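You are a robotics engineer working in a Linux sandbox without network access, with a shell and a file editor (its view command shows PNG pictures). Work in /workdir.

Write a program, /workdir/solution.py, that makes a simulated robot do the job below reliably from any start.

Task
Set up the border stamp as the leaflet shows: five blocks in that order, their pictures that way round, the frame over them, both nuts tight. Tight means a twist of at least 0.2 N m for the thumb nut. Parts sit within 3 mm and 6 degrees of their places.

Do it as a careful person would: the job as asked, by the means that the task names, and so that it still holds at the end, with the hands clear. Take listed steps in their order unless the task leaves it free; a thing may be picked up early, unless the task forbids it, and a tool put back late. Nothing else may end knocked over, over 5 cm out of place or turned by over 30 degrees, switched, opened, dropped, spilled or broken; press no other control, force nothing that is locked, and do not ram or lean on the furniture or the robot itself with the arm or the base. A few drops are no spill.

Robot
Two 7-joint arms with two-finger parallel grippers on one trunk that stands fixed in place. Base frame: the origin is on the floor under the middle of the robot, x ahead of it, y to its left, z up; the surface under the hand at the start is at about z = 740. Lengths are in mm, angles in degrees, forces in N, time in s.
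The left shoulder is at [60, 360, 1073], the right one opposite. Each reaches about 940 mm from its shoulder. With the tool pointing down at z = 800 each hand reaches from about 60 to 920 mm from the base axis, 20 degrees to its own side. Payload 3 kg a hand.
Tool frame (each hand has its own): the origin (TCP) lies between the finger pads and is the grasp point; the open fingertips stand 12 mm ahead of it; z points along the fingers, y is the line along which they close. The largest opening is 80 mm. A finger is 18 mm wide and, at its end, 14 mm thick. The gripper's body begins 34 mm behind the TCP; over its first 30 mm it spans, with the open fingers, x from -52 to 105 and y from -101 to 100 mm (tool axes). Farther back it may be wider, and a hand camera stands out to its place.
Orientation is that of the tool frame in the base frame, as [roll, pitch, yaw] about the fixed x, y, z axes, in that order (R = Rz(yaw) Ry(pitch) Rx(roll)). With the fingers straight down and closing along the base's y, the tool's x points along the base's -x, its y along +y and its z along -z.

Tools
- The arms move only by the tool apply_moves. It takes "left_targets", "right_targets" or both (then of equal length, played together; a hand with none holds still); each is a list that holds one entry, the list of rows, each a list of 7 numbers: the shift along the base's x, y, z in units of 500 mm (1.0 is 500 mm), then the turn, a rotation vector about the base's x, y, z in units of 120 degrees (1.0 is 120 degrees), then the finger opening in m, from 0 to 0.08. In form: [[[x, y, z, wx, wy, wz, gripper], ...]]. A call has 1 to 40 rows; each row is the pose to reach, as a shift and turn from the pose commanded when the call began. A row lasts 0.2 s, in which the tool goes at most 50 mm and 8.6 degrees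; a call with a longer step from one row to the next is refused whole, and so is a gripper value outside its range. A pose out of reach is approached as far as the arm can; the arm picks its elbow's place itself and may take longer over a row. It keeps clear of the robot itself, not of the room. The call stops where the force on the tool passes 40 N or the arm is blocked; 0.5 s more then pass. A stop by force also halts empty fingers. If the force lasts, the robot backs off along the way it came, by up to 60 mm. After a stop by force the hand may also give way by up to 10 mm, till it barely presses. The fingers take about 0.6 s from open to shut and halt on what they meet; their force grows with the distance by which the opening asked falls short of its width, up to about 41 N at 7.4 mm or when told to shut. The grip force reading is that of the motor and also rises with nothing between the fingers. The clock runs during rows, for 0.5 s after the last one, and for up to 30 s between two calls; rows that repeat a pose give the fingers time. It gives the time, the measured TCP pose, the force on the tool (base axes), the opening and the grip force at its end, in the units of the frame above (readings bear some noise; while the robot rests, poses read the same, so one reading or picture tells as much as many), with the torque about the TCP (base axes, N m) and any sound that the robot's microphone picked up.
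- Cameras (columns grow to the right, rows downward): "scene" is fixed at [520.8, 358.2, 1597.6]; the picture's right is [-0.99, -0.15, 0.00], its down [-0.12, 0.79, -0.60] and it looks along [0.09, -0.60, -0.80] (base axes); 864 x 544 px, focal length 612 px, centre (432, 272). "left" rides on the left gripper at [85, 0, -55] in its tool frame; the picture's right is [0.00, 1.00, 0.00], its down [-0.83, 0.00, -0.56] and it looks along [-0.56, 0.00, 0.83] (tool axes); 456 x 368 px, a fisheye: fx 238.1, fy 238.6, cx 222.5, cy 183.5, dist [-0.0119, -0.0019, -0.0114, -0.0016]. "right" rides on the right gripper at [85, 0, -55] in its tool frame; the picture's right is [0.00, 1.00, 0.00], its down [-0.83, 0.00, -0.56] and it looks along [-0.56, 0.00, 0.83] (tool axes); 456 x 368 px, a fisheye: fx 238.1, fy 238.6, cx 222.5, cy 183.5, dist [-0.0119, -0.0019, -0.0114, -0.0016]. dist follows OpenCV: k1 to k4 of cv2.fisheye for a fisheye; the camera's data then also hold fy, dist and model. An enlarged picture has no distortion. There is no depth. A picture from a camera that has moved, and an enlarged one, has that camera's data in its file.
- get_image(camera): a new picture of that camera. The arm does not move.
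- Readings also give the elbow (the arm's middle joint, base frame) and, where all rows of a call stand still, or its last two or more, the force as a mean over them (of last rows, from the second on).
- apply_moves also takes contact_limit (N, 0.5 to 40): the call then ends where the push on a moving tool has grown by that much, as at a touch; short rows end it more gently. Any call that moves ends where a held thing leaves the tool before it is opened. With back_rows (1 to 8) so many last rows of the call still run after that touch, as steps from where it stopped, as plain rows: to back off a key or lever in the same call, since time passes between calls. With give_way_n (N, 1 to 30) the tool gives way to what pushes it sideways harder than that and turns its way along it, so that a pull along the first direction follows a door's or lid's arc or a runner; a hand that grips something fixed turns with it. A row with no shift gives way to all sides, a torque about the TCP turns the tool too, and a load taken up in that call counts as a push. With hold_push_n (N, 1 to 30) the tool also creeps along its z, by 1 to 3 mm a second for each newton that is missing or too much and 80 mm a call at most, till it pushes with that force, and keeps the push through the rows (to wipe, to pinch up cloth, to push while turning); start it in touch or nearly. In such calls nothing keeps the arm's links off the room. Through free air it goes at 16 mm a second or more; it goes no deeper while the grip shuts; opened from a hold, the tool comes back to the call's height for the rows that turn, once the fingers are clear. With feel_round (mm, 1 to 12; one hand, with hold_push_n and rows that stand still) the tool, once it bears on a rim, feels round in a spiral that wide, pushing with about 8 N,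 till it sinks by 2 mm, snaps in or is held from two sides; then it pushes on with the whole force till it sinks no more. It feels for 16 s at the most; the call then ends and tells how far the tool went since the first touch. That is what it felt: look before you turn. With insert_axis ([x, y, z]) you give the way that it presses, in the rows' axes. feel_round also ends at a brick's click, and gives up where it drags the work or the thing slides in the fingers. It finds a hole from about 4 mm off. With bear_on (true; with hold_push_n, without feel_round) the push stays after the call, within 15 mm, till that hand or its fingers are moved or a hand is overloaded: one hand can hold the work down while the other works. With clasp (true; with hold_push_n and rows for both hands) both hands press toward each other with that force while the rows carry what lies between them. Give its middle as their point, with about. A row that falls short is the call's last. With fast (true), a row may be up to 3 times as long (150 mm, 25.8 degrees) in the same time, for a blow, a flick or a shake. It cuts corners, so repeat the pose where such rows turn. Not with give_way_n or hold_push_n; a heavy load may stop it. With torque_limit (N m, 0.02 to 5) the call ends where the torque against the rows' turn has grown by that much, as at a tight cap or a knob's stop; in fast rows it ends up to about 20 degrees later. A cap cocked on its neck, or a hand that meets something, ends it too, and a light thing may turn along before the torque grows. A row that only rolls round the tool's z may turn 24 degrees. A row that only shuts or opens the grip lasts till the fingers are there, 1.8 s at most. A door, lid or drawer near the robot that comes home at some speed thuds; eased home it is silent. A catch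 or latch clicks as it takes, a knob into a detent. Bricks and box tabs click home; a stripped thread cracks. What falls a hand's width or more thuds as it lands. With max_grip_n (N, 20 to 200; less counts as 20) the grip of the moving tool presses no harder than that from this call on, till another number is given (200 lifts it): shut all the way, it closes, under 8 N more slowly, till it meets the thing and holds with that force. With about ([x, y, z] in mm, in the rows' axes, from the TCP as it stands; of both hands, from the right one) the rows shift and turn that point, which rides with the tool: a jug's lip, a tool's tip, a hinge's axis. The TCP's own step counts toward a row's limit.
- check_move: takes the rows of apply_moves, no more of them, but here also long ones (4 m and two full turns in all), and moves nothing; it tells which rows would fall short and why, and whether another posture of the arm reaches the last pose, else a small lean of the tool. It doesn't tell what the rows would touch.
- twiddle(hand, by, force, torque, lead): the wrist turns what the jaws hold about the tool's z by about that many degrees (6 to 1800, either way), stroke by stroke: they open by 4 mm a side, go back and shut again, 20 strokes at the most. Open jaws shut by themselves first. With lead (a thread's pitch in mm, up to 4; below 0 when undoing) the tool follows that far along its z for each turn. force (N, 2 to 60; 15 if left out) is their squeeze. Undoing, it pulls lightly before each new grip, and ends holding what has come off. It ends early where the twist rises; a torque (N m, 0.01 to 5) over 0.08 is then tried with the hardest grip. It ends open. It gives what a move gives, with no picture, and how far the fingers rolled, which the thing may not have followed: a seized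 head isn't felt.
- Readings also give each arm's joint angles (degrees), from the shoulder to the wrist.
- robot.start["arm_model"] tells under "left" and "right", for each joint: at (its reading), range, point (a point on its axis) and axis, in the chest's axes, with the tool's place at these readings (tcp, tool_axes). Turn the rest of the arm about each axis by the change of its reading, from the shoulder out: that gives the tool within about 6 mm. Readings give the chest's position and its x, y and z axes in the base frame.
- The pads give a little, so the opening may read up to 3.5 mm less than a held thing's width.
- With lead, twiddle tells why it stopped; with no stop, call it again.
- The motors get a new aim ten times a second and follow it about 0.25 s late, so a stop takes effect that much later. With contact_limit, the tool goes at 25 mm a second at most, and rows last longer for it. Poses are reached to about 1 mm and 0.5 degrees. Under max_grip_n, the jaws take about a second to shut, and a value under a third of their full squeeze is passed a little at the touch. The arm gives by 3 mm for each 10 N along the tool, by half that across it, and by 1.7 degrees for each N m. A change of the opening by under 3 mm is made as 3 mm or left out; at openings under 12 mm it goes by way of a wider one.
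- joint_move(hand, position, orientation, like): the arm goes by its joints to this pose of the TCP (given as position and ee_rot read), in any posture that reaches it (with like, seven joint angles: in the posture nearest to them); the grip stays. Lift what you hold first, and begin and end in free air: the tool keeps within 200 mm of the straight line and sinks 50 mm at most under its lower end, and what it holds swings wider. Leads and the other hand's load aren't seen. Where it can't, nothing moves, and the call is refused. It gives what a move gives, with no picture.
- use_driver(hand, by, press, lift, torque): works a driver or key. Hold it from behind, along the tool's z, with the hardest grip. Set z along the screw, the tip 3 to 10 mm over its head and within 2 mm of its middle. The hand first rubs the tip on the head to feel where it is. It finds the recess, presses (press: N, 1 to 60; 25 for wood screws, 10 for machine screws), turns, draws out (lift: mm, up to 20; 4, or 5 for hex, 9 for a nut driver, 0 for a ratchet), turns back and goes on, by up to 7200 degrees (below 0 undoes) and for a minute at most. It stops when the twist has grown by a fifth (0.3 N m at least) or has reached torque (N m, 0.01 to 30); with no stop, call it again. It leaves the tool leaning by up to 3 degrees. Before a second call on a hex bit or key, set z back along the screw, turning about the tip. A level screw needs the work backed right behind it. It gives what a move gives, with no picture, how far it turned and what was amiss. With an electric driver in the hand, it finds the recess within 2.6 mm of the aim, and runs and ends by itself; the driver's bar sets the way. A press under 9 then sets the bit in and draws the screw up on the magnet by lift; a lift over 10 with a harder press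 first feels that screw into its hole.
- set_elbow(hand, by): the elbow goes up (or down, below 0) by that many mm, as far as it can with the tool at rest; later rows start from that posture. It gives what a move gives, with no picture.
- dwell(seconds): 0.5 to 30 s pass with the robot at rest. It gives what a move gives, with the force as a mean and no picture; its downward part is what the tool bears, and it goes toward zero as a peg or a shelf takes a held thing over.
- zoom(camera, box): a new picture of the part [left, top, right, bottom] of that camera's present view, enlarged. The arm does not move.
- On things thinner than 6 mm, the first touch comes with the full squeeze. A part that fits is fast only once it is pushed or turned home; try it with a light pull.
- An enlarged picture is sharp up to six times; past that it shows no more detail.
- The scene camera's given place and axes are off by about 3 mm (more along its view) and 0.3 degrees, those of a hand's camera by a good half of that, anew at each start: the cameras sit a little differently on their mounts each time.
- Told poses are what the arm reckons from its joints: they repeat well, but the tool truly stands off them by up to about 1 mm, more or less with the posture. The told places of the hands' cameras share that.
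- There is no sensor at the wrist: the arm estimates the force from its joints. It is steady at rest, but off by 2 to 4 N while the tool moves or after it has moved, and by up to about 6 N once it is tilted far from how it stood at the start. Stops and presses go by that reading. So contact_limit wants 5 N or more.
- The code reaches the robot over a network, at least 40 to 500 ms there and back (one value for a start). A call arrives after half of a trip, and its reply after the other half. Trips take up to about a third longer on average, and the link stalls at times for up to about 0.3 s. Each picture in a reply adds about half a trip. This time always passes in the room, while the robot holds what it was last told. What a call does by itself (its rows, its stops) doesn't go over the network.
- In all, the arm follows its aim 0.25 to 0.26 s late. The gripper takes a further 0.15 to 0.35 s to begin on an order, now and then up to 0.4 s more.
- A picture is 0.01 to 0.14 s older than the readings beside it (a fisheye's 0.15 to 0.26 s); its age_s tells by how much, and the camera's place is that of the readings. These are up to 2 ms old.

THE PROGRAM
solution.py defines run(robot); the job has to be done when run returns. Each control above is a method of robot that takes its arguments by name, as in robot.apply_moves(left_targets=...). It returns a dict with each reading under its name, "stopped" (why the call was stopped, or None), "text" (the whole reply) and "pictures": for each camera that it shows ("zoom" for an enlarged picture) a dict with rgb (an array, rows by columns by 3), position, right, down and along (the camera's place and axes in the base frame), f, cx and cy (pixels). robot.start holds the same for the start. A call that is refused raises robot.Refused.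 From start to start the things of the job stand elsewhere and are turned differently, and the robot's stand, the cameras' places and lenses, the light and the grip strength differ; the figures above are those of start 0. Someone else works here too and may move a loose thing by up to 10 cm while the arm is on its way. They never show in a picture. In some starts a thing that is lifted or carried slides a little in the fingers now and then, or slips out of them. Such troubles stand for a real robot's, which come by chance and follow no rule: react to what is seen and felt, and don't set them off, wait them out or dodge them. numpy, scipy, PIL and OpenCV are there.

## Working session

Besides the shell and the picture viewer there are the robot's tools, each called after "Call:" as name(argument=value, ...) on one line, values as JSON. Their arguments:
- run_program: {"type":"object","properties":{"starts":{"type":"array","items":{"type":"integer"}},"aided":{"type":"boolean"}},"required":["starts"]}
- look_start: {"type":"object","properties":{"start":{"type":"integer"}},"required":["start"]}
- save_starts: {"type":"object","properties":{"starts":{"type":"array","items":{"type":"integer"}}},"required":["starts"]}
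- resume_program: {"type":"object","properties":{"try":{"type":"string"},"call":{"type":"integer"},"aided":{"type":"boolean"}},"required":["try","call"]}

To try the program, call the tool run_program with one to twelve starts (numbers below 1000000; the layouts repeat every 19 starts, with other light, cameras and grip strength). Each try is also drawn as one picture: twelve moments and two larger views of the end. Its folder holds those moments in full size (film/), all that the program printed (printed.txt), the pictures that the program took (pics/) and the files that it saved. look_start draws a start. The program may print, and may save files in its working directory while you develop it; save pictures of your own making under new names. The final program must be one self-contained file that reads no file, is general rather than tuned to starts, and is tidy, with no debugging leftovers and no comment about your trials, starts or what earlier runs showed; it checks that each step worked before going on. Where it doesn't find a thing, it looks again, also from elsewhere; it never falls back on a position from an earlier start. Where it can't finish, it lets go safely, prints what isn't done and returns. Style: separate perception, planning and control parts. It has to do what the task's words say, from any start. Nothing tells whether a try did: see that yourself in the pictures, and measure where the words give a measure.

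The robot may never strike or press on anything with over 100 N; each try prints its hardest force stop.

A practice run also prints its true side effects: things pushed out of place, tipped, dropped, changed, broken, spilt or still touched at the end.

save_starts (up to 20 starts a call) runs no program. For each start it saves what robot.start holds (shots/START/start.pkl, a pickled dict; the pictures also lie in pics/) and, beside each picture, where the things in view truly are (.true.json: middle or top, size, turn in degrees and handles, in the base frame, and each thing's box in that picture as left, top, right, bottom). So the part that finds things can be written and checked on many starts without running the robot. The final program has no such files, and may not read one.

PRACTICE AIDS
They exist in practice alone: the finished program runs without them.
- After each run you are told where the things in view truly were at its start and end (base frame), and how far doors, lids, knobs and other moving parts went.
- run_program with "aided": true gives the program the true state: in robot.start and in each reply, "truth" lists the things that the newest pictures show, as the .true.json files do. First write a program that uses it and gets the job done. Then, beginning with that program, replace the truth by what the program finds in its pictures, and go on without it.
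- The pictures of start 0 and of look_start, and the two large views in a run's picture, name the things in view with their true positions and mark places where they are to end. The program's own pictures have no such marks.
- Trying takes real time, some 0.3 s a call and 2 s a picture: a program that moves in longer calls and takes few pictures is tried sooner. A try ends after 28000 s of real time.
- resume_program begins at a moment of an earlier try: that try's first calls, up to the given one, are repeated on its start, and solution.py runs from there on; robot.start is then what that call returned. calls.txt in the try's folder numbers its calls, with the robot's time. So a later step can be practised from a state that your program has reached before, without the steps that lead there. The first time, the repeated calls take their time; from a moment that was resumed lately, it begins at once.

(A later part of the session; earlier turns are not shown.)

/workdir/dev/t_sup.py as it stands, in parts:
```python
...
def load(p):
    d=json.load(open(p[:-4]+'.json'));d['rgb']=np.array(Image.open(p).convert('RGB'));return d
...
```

```bash
cd /workdir && python3 - <<'EOF'
import pickle,re
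for s in (0,3):
    M=pickle.load(open(f'runs/019_start{s}/meta.pkl','rb'))
    tw={int(l[1:].split()[0]):l[l.index('twiddle'):][:90] for l in open(f'runs/019_start{s}/out.txt') if re.search('twiddle [TF]',l)}
    last=None
    for m in M:
        for n in list(tw):
            if n<m['n']: print('     ',tw.pop(n).strip())
        t=[(t['centre'],t['yaw'],t.get('foot_top_z')) for t in m['truth'] or [] if 'nut' in t['name'] and t['centre'][2]>790 and abs(t['centre'][1]-m['tool'][0][1])<90]
        h=[t['centre'][:2] for t in m['truth'] or [] if 'holder' in t['name']]
        if t and t!=last: print(s,m['n'],t,h)
        last=t
EOF
tail -12 runs/019_start3/printed.txt; grep -n "" runs/019_start0/out.txt | sed -n '102,108p' | cut -c1-190
```

```text
0 268 [([547.0, 72.0, 810.0], -133.0, [802.0, 817.0])] [[647.0, -148.0]]
0 270 [([646.0, -49.0, 876.0], -60.0, [869.0, 883.0])] [[647.0, -148.0]]
0 275 [([646.0, -48.0, 841.0], -60.0, [833.0, 848.0])] [[647.0, -148.0]]
0 276 [([646.0, -48.0, 840.0], -60.0, [833.0, 848.0])] [[647.0, -148.0]]
0 284 [([647.0, -48.0, 811.0], -60.0, [804.0, 818.0])] [[647.0, -148.0]]
      twiddle False [ 647.5  -48.4  820.     0.    -0.3 -100.5] ['fingers rolled: 1090.0', 'stro
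0 296 [([648.0, -49.0, 808.0], -70.0, [801.0, 815.0])] [[648.0, -149.0]]
      twiddle True [647.7 -47.9 816.5  -0.   -0.1 -64.7] ['fingers rolled: 1051.0', 'strokes: 9'
0 310 [([648.0, -49.0, 805.0], -94.0, [798.0, 812.0])] [[648.0, -149.0]]
0 324 [([765.0, -401.0, 810.0], 77.0, [803.0, 817.0])] [[648.0, -149.0]]
0 326 [([648.0, -248.0, 876.0], 151.0, [868.0, 883.0])] [[648.0, -149.0]]
0 331 [([648.0, -249.0, 841.0], 148.0, [834.0, 848.0])] [[648.0, -149.0]]
0 340 [([648.0, -249.0, 811.0], 150.0, [804.0, 818.0])] [[648.0, -149.0]]
      twiddle False [ 648.  -248.1  821.     0.2   -0.6 -119.9] ['fingers rolled: 1110.0', 'stro
0 352 [([648.0, -249.0, 808.0], 121.0, [801.0, 815.0])] [[648.0, -149.0]]
      twiddle False [ 647.9 -249.2  817.5    0.     0.1 -119.6] ['fingers rolled: 1110.0', 'stro
0 366 [([648.0, -249.0, 805.0], 125.0, [798.0, 812.0])] [[648.0, -149.0]]
      twiddle True [ 647.8 -248.8  818.4    0.2    0.4  -24.3] ['fingers rolled: 291.0', 'stroke
0 381 [([648.0, -249.0, 805.0], 114.0, [798.0, 812.0])] [[648.0, -149.0]]
0 385 [([647.0, -49.0, 805.0], -94.0, [798.0, 812.0])] [[648.0, -149.0]]
      twiddle True [648.3 -49.5 816.7   0.4  -0.3  33.5] ['fingers rolled: 777.0', 'strokes: 7',
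0 395 [([649.0, -50.0, 805.0], -100.0, [798.0, 812.0])] [[649.0, -150.0]]
0 407 [([650.0, -49.0, 860.0], -102.0, [848.0, 872.0])] [[652.0, -139.0]]
0 409 [([647.0, -45.0, 871.0], -74.0, [859.0, 882.0])] [[648.0, -132.0]]
0 411 [([647.0, -46.0, 874.0], -83.0, [862.0, 887.0])] [[649.0, -132.0]]
0 413 [([645.0, -45.0, 873.0], -60.0, [861.0, 885.0])] [[646.0, -132.0]]
3 325 [([675.0, 80.0, 809.0], -147.0, [802.0, 816.0])] [[698.0, -149.0]]
3 327 [([700.0, -48.0, 876.0], -61.0, [869.0, 883.0])] [[698.0, -149.0]]
3 332 [([699.0, -48.0, 841.0], -60.0, [833.0, 848.0])] [[698.0, -149.0]]
3 333 [([699.0, -48.0, 841.0], -60.0, [834.0, 848.0])] [[698.0, -149.0]]
3 341 [([699.0, -47.0, 876.0], -61.0, [869.0, 883.0])] [[698.0, -149.0]]
3 346 [([699.0, -48.0, 840.0], -60.0, [833.0, 847.0])] [[698.0, -149.0]]
3 356 [([696.0, -49.0, 811.0], -61.0, [804.0, 818.0])] [[697.0, -149.0]]
      twiddle False [696.5 -49.4 820.9  -0.1  -0.2 -91.5] ['fingers rolled: 1080.0', 'strokes: 7
3 372 [([697.0, -49.0, 808.0], -62.0, [801.0, 815.0])] [[697.0, -149.0]]
      twiddle False [697.1 -49.9 818.6  -0.   -0.7 -90.9] ['fingers rolled: 1080.0', 'strokes: 7
3 387 [([697.0, -49.0, 805.0], -62.0, [798.0, 812.0])] [[697.0, -149.0]]
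      twiddle False [697.9 -49.7 818.6  -0.2   0.1 -89.9] ['fingers rolled: 900.0', 'strokes: 6'
3 401 [([698.0, -49.0, 805.0], -91.0, [798.0, 812.0])] [[698.0, -149.0]]
      twiddle True [698.7 -49.  818.3  -0.    0.2 -56.4] ['fingers rolled: 320.0', 'strokes: 4',
3 416 [([699.0, -49.0, 805.0], -97.0, [798.0, 812.0])] [[698.0, -149.0]]
3 428 [([588.0, -340.0, 809.0], 124.0, [802.0, 816.0])] [[698.0, -149.0]]
3 430 [([698.0, -248.0, 876.0], -150.0, [869.0, 883.0])] [[698.0, -149.0]]
3 435 [([697.0, -248.0, 840.0], -151.0, [833.0, 848.0])] [[698.0, -149.0]]
3 444 [([698.0, -249.0, 811.0], -150.0, [804.0, 818.0])] [[698.0, -149.0]]
      twiddle False [ 697.5 -249.7  821.8    0.1   -0.1 -120.9] ['fingers rolled: 1110.0', 'stro
3 456 [([698.0, -249.0, 808.0], 179.0, [801.0, 815.0])] [[698.0, -149.0]]
      twiddle False [ 698.4 -249.8  819.1    0.2    0.7 -121.2] ['fingers rolled: 1110.0', 'stro
3 470 [([698.0, -250.0, 805.0], -171.0, [798.0, 812.0])] [[699.0, -150.0]]
      twiddle False [ 698.2 -249.8  818.1    0.6   -0.2 -119.8] ['fingers rolled: 930.0', 'strok
3 484 [([698.0, -250.0, 805.0], 179.0, [798.0, 812.0])] [[699.0, -150.0]]
      twiddle True [ 697.9 -250.9  818.2   -0.     0.1  -28.4] ['fingers rolled: 291.0', 'stroke
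3 499 [([698.0, -251.0, 805.0], 169.0, [798.0, 812.0])] [[698.0, -151.0]]
3 503 [([698.0, -51.0, 805.0], -97.0, [798.0, 812.0])] [[698.0, -151.0]]
      twiddle True [698.7 -51.2 818.6   0.5  -0.1  64.9] ['fingers rolled: 202.0', 'strokes: 5',
3 513 [([699.0, -51.0, 805.0], -100.0, [798.0, 812.0])] [[699.0, -151.0]]
3 517 [([699.0, -251.0, 805.0], 169.0, [798.0, 812.0])] [[699.0, -151.0]]
      twiddle True [ 697.8 -250.4  818.2    0.4   -0.2   54.3] ['fingers rolled: 574.0', 'stroke
3 527 [([698.0, -250.0, 805.0], 162.0, [798.0, 812.0])] [[699.0, -150.0]]
Trying again, as the blue block lies otherwise than it did.
Trying again, as the red block lies otherwise than it did.
Trying again, as the hand cannot get at the red block.
The stamp is set up and both nuts are tight.
102:[296 p79 t475]  see left nut 1 r0.98 [648. -47. 808.] err[-0.3  1.7  0.2] yaw60 tilt0/0 
103:[298 p80 t478]  see left nut 2 r0.92 [648. -48. 807.] err[ 0.   0.9 -1. ] yaw90 tilt0/0 
104:[300 p81 t482]  see left nut 1 r0.93 [648. -50. 809.] err[ 0.2 -0.6  1. ] yaw90 tilt0/0 
105:[306 p81 t570]    stopped: twiddle the twist at the wrist rose to the torque asked for 
106:[306 p81 t570]  twiddle True [647.7 -47.9 816.5  -0.   -0.1 -64.7] ['fingers rolled: 1051.0', 'strokes: 9', 'stopped: the twist at the wrist rose to the torque asked for']
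107:[310 p82 t574]  see left nut 1 r0.95 [647. -48. 806.] err[-0.5  1.5  0.8] yaw90 tilt0/0 
108:[313 p83 t583]  see left nut 2 r0.92 [648. -49. 804.] err[ 0.1  0.1 -1.3] yaw90 tilt0/0 
```

```bash
cd /workdir && cut -c1-230 runs/017_start0/out.txt | grep -v "open\|^\['right_m"
```

```text
[6] shut [647.  -48.9 815.3  -0.4  -0.   90.4] w 25.3 F [0.6 2.1 0.8] M [-0.17 -0.11  0.02] t 618.6
   [7 apply_moves] stopped: stopped in row 2 (right hand): the torque grew by the amount asked; the commanded pose is now the measured one
[7] lim 0.25 [647.  -48.9 815.3  -0.4   0.   89.5] w 25.3 F [-0.9  0.8  0.7] M [-0.13 -0.12 -0.27] t 619.5
[8] dwell [647.1 -48.9 815.3  -0.4   0.   89.6] w 25.3 F [0.  1.9 0. ] M [-0.16 -0.16 -0.07] t 621.1
[([647.0, -50.0, 805.0], -105.0, 0), ([648.0, -150.0, 779.0], -90.0, 0), ([648.0, -149.0, 763.0], -90.0, 0)]
[([647.0, -50.0, 805.0], -105.0, 0), ([648.0, -150.0, 779.0], -90.0, 0), ([648.0, -149.0, 763.0], -90.0, 0)]
[17] shut [647.3 -49.7 814.6  -0.2  -0.3  90.1] w 25.3 F [-1.3  1.1 -0.9] M [ 0.04 -0.09 -0.06] t 630.2
   [18 apply_moves] stopped: stopped in row 7 (right hand): the torque grew by the amount asked; the commanded pose is now the measured one
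[18] lim 0.35 [647.8  -49.4  814.7   -0.33  -0.16  81.8 ] w 25.3 F [-0.3  1.8 -0.3] M [-0.32 -0.06 -0.08] t 632.7
[19] dwell [647.7  -49.4  814.6   -0.33  -0.16  81.9 ] w 25.3 F [-1.4  0.7  0.4] M [-0.06  0.01 -0.18] t 634.2
[([648.0, -50.0, 805.0], -112.0, 0), ([648.0, -150.0, 779.0], -90.0, 0), ([648.0, -149.0, 763.0], -90.0, 0)]
[([648.0, -50.0, 805.0], -112.0, 0), ([648.0, -150.0, 779.0], -90.0, 0), ([648.0, -149.0, 763.0], -90.0, 0)]
[28] shut [647.9 -49.3 815.4   0.2  -0.1  90. ] w 25.8 F [-0.9  0.8  0.6] M [-0.04 -0.03 -0.05] t 643.4
   [29 apply_moves] stopped: stopped in row 12 (right hand): the torque grew by the amount asked; the commanded pose is now the measured one
[29] lim 0.5 [647.8  -48.9  815.4    0.1   -0.03  74.9 ] w 25.3 F [-0.7  0.6  0.3] M [-0.03  0.13 -0.26] t 647.9
[30] dwell [647.9  -48.9  815.4    0.1   -0.03  75.  ] w 25.3 F [-0.1  1.1  0.1] M [-0.16  0.14 -0.06] t 649.4
[([648.0, -50.0, 805.0], -118.0, 0), ([648.0, -150.0, 779.0], -90.0, 0), ([648.0, -149.0, 763.0], -90.0, 0)]
[([648.0, -50.0, 805.0], -118.0, 0), ([648.0, -150.0, 779.0], -90.0, 0), ([648.0, -149.0, 763.0], -90.0, 0)]
[39] shut [648.  -48.4 815.2   0.1  -0.1  90.2] w 26.0 F [ 0.4  1.1 -0.5] M [ 0.14  0.12 -0.18] t 658.8
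   [40 apply_moves] stopped: stopped in row 19 (right hand): the torque grew by the amount asked; the commanded pose is now the measured one
[40] lim 0.7 [648.1  -48.2  815.2   -0.18   0.08  65.6 ] w 25.5 F [-0.3  1.1 -0.1] M [ 0.05  0.1  -0.2 ] t 665.4
[41] dwell [648.1  -48.2  815.2   -0.27   0.12  65.7 ] w 25.5 F [-0.4  1.  -0.2] M [-0.09  0.07 -0.16] t 666.9
[([648.0, -50.0, 805.0], -125.0, 0), ([648.0, -150.0, 779.0], -90.0, 0), ([648.0, -149.0, 763.0], -90.0, 0)]
[([648.0, -50.0, 805.0], -125.0, 0), ([648.0, -150.0, 779.0], -90.0, 0), ([648.0, -149.0, 763.0], -90.0, 0)]
```

```bash
cd /workdir && sed -n '1,200p' runs/019_start3/out.txt | grep -n "" | sed -n '20,36p;56,100p' | cut -c1-150
```

```text
20:[48 p24 t81]  see blue block 2 r0.91 [718. 211. 751.] err[ 0.6 -0.6 -0.1] yaw-173 tilt92/92 unoriented
21:[48 p24 t81] STEP frame right lean0 open59 rest[ 513. -149.  742.] tilt0
22:[51 p25 t87]  see frame 1 r0.99 [ 616. -149.  760.] err[ 0.3 -0.2  1. ] yaw-0 tilt0/0 
23:[58 p25 t99]  picked w 42.9
24:[59 p26 t99]  load h0.97 [0.4 0.4] err[-0.4 -0.4  0.5] yaw-0 tilt1/0 w 42.9
25:[61 p27 t101]  load h0.97 [0.4 0.1] err[ 0.7 -0.5  0.4] yaw-0 tilt0/1 w 42.9
26:[66 p27 t110]  lowered 0.0
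27:[68 p27 t114] STEP orange block right lean10 open35 seat
28:[71 p28 t122]  see orange block 1 r1.00 [ 795. -332.  767.] err[0.7 0.6 0.4] yaw-0 tilt0/0 
29:[78 p28 t134]  picked w 19.2
30:[79 p29 t134]  load h0.99 [1.3 0.9] err[ 1.2  1.2 -0.4] yaw-0 tilt1/1 w 19.2
31:[82 p30 t142]  load h0.98 [1.1 2.6] err[ 0.7 -1.4 -0.7] yaw-0 tilt3/1 w 19.2
32:[87 p31 t148]  load h1.00 [0.6 1.6] err[ 0.8 -1.   0.2] yaw0 tilt1/1 w 19.2
33:[88 p32 t148]  holder 0.99 [ 698.2 -149.4  792.7] -90.1
34:[93 p32 t156]  lowered 0.1
35:[96 p33 t159]  see orange block 1 r1.00 [698. -98. 807.] err[ 0.5 -2.1  2.4] yaw-0 tilt0/0 
36:[98 p34 t161]  see orange block 1 r0.99 [699. -98. 807.] err[ 0.6 -2.1  2.2] yaw-0 tilt0/0 
56:[152 p47 t235] STEP pink block right lean10 open35 seat
57:[154 p48 t239]  see pink block 1 r1.00 [ 760. -409.  766.] err[1.4 0.1 0. ] yaw-0 tilt0/0 
58:[161 p48 t251]  picked w 19.6
59:[162 p49 t251]  load h1.00 [1.1 1.8] err[ 1.3  0.1 -0.4] yaw-0 tilt2/0 w 19.6
60:[165 p50 t257]  load h0.88 [1.6 0.4] err[ 0.4 -0.1 -0.6] yaw-0 tilt0/1 w 19.6
61:[170 p51 t264]  load h0.92 [0.5 1.1] err[ 0.7 -0.3 -0.9] yaw-0 tilt1/1 w 19.6
62:[171 p52 t264]  holder 0.77 [ 698.1 -148.9  792.6] -90.1
63:[176 p52 t273]  lowered -0.4
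64:[179 p53 t276]  see pink block 1 r0.97 [ 698. -152.  806.] err[ 0.4 -3.6  1.8] yaw-0 tilt0/0 
65:[181 p54 t278]  see pink block 1 r1.00 [ 699. -149.  805.] err[ 0.6 -1.3  0.1] yaw0 tilt0/0 
66:[181 p54 t278] STEP blue block left lean22 open35 rest[514. 151. 761.] tilt10
67:[184 p55 t287]  holder 0.81 [ 698.9 -148.5  790.2] -90.2
68:[186 p56 t288]  holder 0.80 [ 698.7 -148.9  790.3] -90.3
69:[186 p56 t288] calib left True [-0.33  1.53 -2.04]
70:[188 p57 t292]  see blue block 1 r1.00 [717. 211. 750.] err[-0.6 -0.7 -0.9] yaw5 tilt93/92 
71:[188 p57 t292] MISHAP the blue block lies otherwise than it did
72:[189 p57 t294] STEP blue block left lean23 open35 rest[514. 151. 761.] tilt10
73:[191 p58 t296]  see blue block 1 r1.00 [716. 211. 750.] err[-0.8 -0.8 -0.7] yaw4 tilt93/92 
74:[198 p58 t308]  picked w 19.2
75:[199 p59 t308]  load h1.00 [1.8 1.3] err[-1.3  0.2 -0.3] yaw17 tilt94/92 w 19.2
76:[201 p60 t312]  load h1.00 [0.7 0.4] err[-0.6 -1.2  0.3] yaw-1 tilt10/8 w 19.2
77:[206 p60 t322]  lowered -0.1
78:[211 p61 t334]  see blue block 1 r1.00 [516. 149. 759.] err[ 0.2 -0.6 -0.7] yaw-1 tilt0/0 
79:[211 p61 t334] STEP blue block right lean0 open35 seat
80:[213 p62 t338]  see blue block 1 r1.00 [517. 149. 759.] err[ 0.5 -0.9 -0.1] yaw-0 tilt0/0 
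81:[220 p62 t350]  picked w 19.2
82:[221 p63 t350]  load h1.00 [1.8 1. ] err[ 0.3 -0.5 -0.5] yaw0 tilt1/0 w 19.2
83:[223 p64 t354]  load h1.00 [0.5 0.6] err[-0.  -0.  -0.1] yaw0 tilt1/1 w 19.2
84:[228 p65 t360]  load h0.99 [0.4 0.3] err[ 0.4 -0.3 -0.7] yaw-0 tilt0/1 w 19.2
85:[229 p66 t360]  holder 0.70 [ 698.4 -148.9  792.8] -90.1
86:[234 p66 t368]  lowered -0.4
87:[237 p67 t372]  see blue block 1 r1.00 [ 698. -174.  803.] err[ 0.5 -0.1 -1. ] yaw-0 tilt0/0 
88:[237 p67 t372] STEP red block right lean20 open35 seat
89:[239 p68 t376]  see red block 1 r1.00 [790.  23. 767.] err[ 1.  -0.2  0.4] yaw0 tilt0/0 
90:[246 p68 t388]  picked w 19.6
91:[247 p69 t388]  load h0.94 [2.3 4.3] err[ 1.4 -0.3 -0.7] yaw1 tilt4/0 w 19.6
92:[249 p70 t394]  load h0.94 [0.9 2.2] err[-0.2 -0.9 -0.8] yaw0 tilt2/4 w 19.2
93:[254 p71 t400]  load h0.96 [2.5 6.9] err[ 0.9 -0.  -0.1] yaw1 tilt7/7 w 19.2
94:[255 p72 t400]  holder 0.79 [ 698.6 -148.9  793. ] -90.1
95:[260 p72 t408]  lowered -0.7
96:[263 p73 t412]  see red block 1 r0.98 [ 699. -202.  806.] err[ 0.6 -0.9  1.9] yaw-0 tilt0/0 
97:[265 p74 t414]  see red block 1 r0.85 [ 699. -205.  810.] err[ 0.5 -3.6  5.3] yaw-0 tilt0/0 
98:[265 p74 t414] STEP red block right lean0 open35 seat
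99:[267 p75 t415]  see red block 1 r0.73 l0.84 [ 698. -190.  795.] err[ -0.3  11.7 -10. ] yaw-155 tilt52/0 unoriented
100:[267 p75 t415] MISHAP the red block lies otherwise than it did
```

```bash
cd /workdir; ls; wc -l src/*.py dev/*.py
```

```text
build.py
dev
lib0.py
mont.py
pics
runs
shots
solution.py
src
start0
summ.py
tmp.png
tmp_close.png
    11 src/p0_head.py
   147 src/p1_geometry.py
    38 src/p2_parts.py
   661 src/p3_vision.py
   243 src/p4_scene.py
   171 src/p5_arm.py
   264 src/p6_plan.py
   201 src/p7_control.py
   464 src/p8_task.py
    24 dev/base.py
    79 dev/collect.py
    11 dev/env.py
    71 dev/exp1.py
    34 dev/exp2.py
    11 dev/exp3.py
    58 dev/fitgeo.py
    11 dev/kin_test.py
     7 dev/layouts.py
    48 dev/rect.py
    22 dev/t_close.py
    26 dev/t_coarse.py
    14 dev/t_hand0.py
    20 dev/t_leaf.py
    10 dev/t_leaf2.py
    24 dev/t_nutshape.py
    65 dev/t_plan.py
    13 dev/t_sup.py
    51 dev/trace.py
     6 dev/util.py
  2805 total
```

```bash
cd /workdir; cat src/p0_head.py src/p1_geometry.py src/p2_parts.py
```

```text
"""Sets up the border stamp as its leaflet shows."""

import heapq
import itertools
from dataclasses import dataclass
from functools import cache, cached_property

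import cv2
import numpy as np
from scipy import ndimage
from scipy.spatial.transform import Rotation


# ======================================================================================
# Geometry: poses are 4 x 4 matrices, lengths are in mm and angles in degrees
# ======================================================================================

X, Y, Z = np.eye(3)
CORNERS = np.array(list(itertools.product((-1.0, 1.0), repeat=3)))


def pose_of(axes=None, place=None):
    pose = np.eye(4)
    if axes is not None:
        pose[:3, :3] = axes
    if place is not None:
        pose[:3, 3] = place
    return pose


def shift(x=0.0, y=0.0, z=0.0):
    return pose_of(place=(x, y, z))


def turn(axis, angle):
    return pose_of(cv2.Rodrigues(np.radians(angle) * np.asarray(axis, float))[0])


def invert(pose):
    return pose_of(pose[:3, :3].T, -pose[:3, :3].T @ pose[:3, 3])


def carry(pose, points):
    """Points given in the frame `pose`, expressed in the frame that it is given in."""
    return np.asarray(points, float) @ pose[:3, :3].T + pose[:3, 3]


def unit(vectors):
    return vectors / np.maximum(np.linalg.norm(vectors, axis=-1, keepdims=True), 1e-12)


def wrap(angle):
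    return (angle + 180.0) % 360.0 - 180.0


def rotation_vector(axes):
    return Rotation.from_matrix(axes[:3, :3]).as_rotvec(degrees=True)


def angle_between(a, b):
    return float(np.degrees(np.arccos(np.clip(unit(a) @ unit(b), -1.0, 1.0))))


def heading(vector):
    return float(np.degrees(np.arctan2(vector[1], vector[0])))


def swing(a, b):
    """The shortest turn that takes direction a to direction b."""
    return turn(unit(np.cross(a, b)), angle_between(a, b))


def turned_in_place(pose, rotation):
    return pose_of(rotation[:3, :3] @ pose[:3, :3], pose[:3, 3])


def turned_about(pose, rotation, point):
    """The pose turned about a point of its own frame."""
    return turned_in_place(pose @ shift(*point), rotation) @ shift(*-point)


def tilt_of(pose):
    return angle_between(pose[:3, 2], Z)


def pose_gap(a, b):
    """Distance and angle between two poses."""
    return (float(np.linalg.norm(a[:3, 3] - b[:3, 3])),
            float(np.linalg.norm(rotation_vector(a[:3, :3] @ b[:3, :3].T))))


class Boxes:
    """A set of oriented boxes."""

    def __init__(self, poses=(), halves=()):
        self.poses = np.reshape(np.asarray(poses, float), (-1, 4, 4))
        self.halves = np.reshape(np.asarray(halves, float), (-1, 3))

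    @classmethod
    def spanning(cls, *spans):
        """Boxes along the axes, each given as (x from, x to, y from, y to, z from, z to)."""
        spans = np.reshape(np.asarray(spans, float), (-1, 3, 2))
        return cls([shift(*middle) for middle in spans.mean(2)], np.ptp(spans, axis=2) / 2)

    def __add__(self, other):
        return Boxes(np.concatenate([self.poses, other.poses]),
                     np.concatenate([self.halves, other.halves]))

    def at(self, pose):
        return Boxes(pose @ self.poses, self.halves)

    def swept_back(self, length):
        """Boxes along the axes, drawn out by this length against z."""
        return Boxes(shift(z=-length / 2) @ self.poses, self.halves + length / 2 * Z)

    def near(self, point, radius):
        local = np.einsum("nij,ni->nj", self.poses[:, :3, :3], point - self.poses[:, :3, 3])
        keep = np.linalg.norm(np.maximum(np.abs(local) - self.halves, 0), axis=1) < radius
        return Boxes(self.poses[keep], self.halves[keep])

    def lowest(self):
        return float((self.poses[:, 2, 3] - (np.abs(self.poses[:, 2, :3]) * self.halves).sum(1)).min())

    def corners(self):
        local = CORNERS[None] * self.halves[:, None]
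        return np.einsum("nij,nkj->nki", self.poses[:, :3, :3], local) + self.poses[:, None, :3, 3]

    def clearance(self, other):
        """The least gap to the other boxes along their separating axes; negative in overlap."""
        if not len(self.poses) or not len(other.poses):
            return np.inf
        apart = other.poses[None, :, :3, 3] - self.poses[:, None, :3, 3]
        mine = self.poses[:, None, :3, :3].swapaxes(-1, -2)
        theirs = other.poses[None, :, :3, :3].swapaxes(-1, -2)
        mine, theirs = np.broadcast_arrays(mine, theirs)
        crossed = np.cross(mine[:, :, :, None], theirs[:, :, None]).reshape(*apart.shape[:2], 9, 3)
        axes = np.concatenate([mine, theirs, unit(crossed + 1e-9)], axis=2)
        reach = (np.abs(axes @ mine.swapaxes(-1, -2)) * self.halves[:, None, None]).sum(-1)
        reach += (np.abs(axes @ theirs.swapaxes(-1, -2)) * other.halves[None, :, None]).sum(-1)
        return float((np.abs((axes * apart[:, :, None]).sum(-1)) - reach).max(-1).min())

    def distance(self, points):
        """How far each point lies outside the nearest box."""
        if not len(self.poses):
            return np.full(len(points), np.inf)
        local = (points[None] - self.poses[:, None, :3, 3]) @ self.poses[:, :3, :3]
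        return np.linalg.norm(np.maximum(np.abs(local) - self.halves[:, None], 0), axis=2).min(0)

    def hide(self, eye, points, spare=0.5):
        """Which points lie behind a box as seen from the eye, by more than `spare`."""
        if not len(self.poses):
            return np.zeros(len(points), bool)
        length = np.linalg.norm(points - eye, axis=1)
        origin = (eye - self.poses[:, None, :3, 3]) @ self.poses[:, :3, :3]
        rays = unit(points - eye)[None] @ self.poses[:, :3, :3] + 1e-12
        low, high = ((side * self.halves[:, None] - origin) / rays for side in (-1, 1))
        enter, leave = np.minimum(low, high).max(2), np.maximum(low, high).min(2)
        return ((enter < leave) & (enter > 0) & (enter < length - spare)).any(0)


# ======================================================================================
# The kit's dimensions
# ======================================================================================

TABLE_Z = 740.0
MAT_SIZE = (660.0, 240.0, 7.0)

# Block: origin under its foot, z toward the picture, y toward the picture's head.
BLOCK_FOOT = Boxes.spanning((-11, 11, -14, 14, 0, 8))
BLOCK = BLOCK_FOOT + Boxes.spanning((-9.95, 9.95, -9.95, 9.95, 4, 37.8))
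BLOCK_TOP, BLOCK_RELIEF, BLOCK_WIDTH, BLOCK_ROUNDING = 37.8, 1.4, 20.0, 1.1
BLOCK_MIDDLE = 19.0 * Z

# Holder: origin in the middle of its top, x along it to the robot's right.
HOLDER_Z = TABLE_Z + 52.8
POCKET_XS, POCKET_SIZE, POCKET_DEPTH = 26.0 * np.arange(-2, 3), (22.8, 28.8), 7.8
STUD_XS, STUD_RADIUS, STUD_TIP_RADIUS, STUD_HEIGHT = (-100.0, 100.0), 3.0, 2.1, 16.2
STUD_PITCH, STUD_PLAIN_END = 1.0, 5.0
HOLDER = Boxes.spanning(
    (-114, 114, -22, 22, -46, 0), (-125, -74, -33, 33, -46, -6), (74, 125, -33, 33, -46, -6),
    *[(x - 3, x + 3, -3, 3, 0, STUD_HEIGHT) for x in STUD_XS])
FRAME_RESTS = Boxes.spanning((-84, -76, -97, -67, -46, -36), (76, 84, -97, -67, -46, -36))

# Frame: origin in the middle of its underside, x along it.
FRAME_SIZE, FRAME_WINDOW, FRAME_HOLE_RADIUS = (228.0, 44.0, 5.0), (125.5, 20.8), 3.2
FRAME = Boxes.spanning((-114, 114, -22, 22, 0, 5))
FRAME_SEAT_Z = 0.2

# Nut: origin in the middle of its underside, x toward a flute.
NUT_RADIUS, NUT_HEIGHT, NUT_RING, NUT_FLUTES, NUT_FLUTE_DEPTH = 13.27, 14.0, (3.17, 4.53), 12, 0.7
NUT = Boxes([shift(z=7) @ turn(Z, angle) for angle in (0, 45, 90, 135)], [(12.6, 5.3, 7)] * 4)

# Leaflet: origin in the middle of its lower edge, x to the right, y up the sheet.
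LEAFLET_SIZE, LEAFLET_LEAN = (420.0, 297.0), 63.0
LEAFLET_TOP_VIEW = (126.0, 67.0)  # the middle of the panel "from above"
LEAFLET = Boxes.spanning((-210, 210, 0, 297, -60, 0))
```

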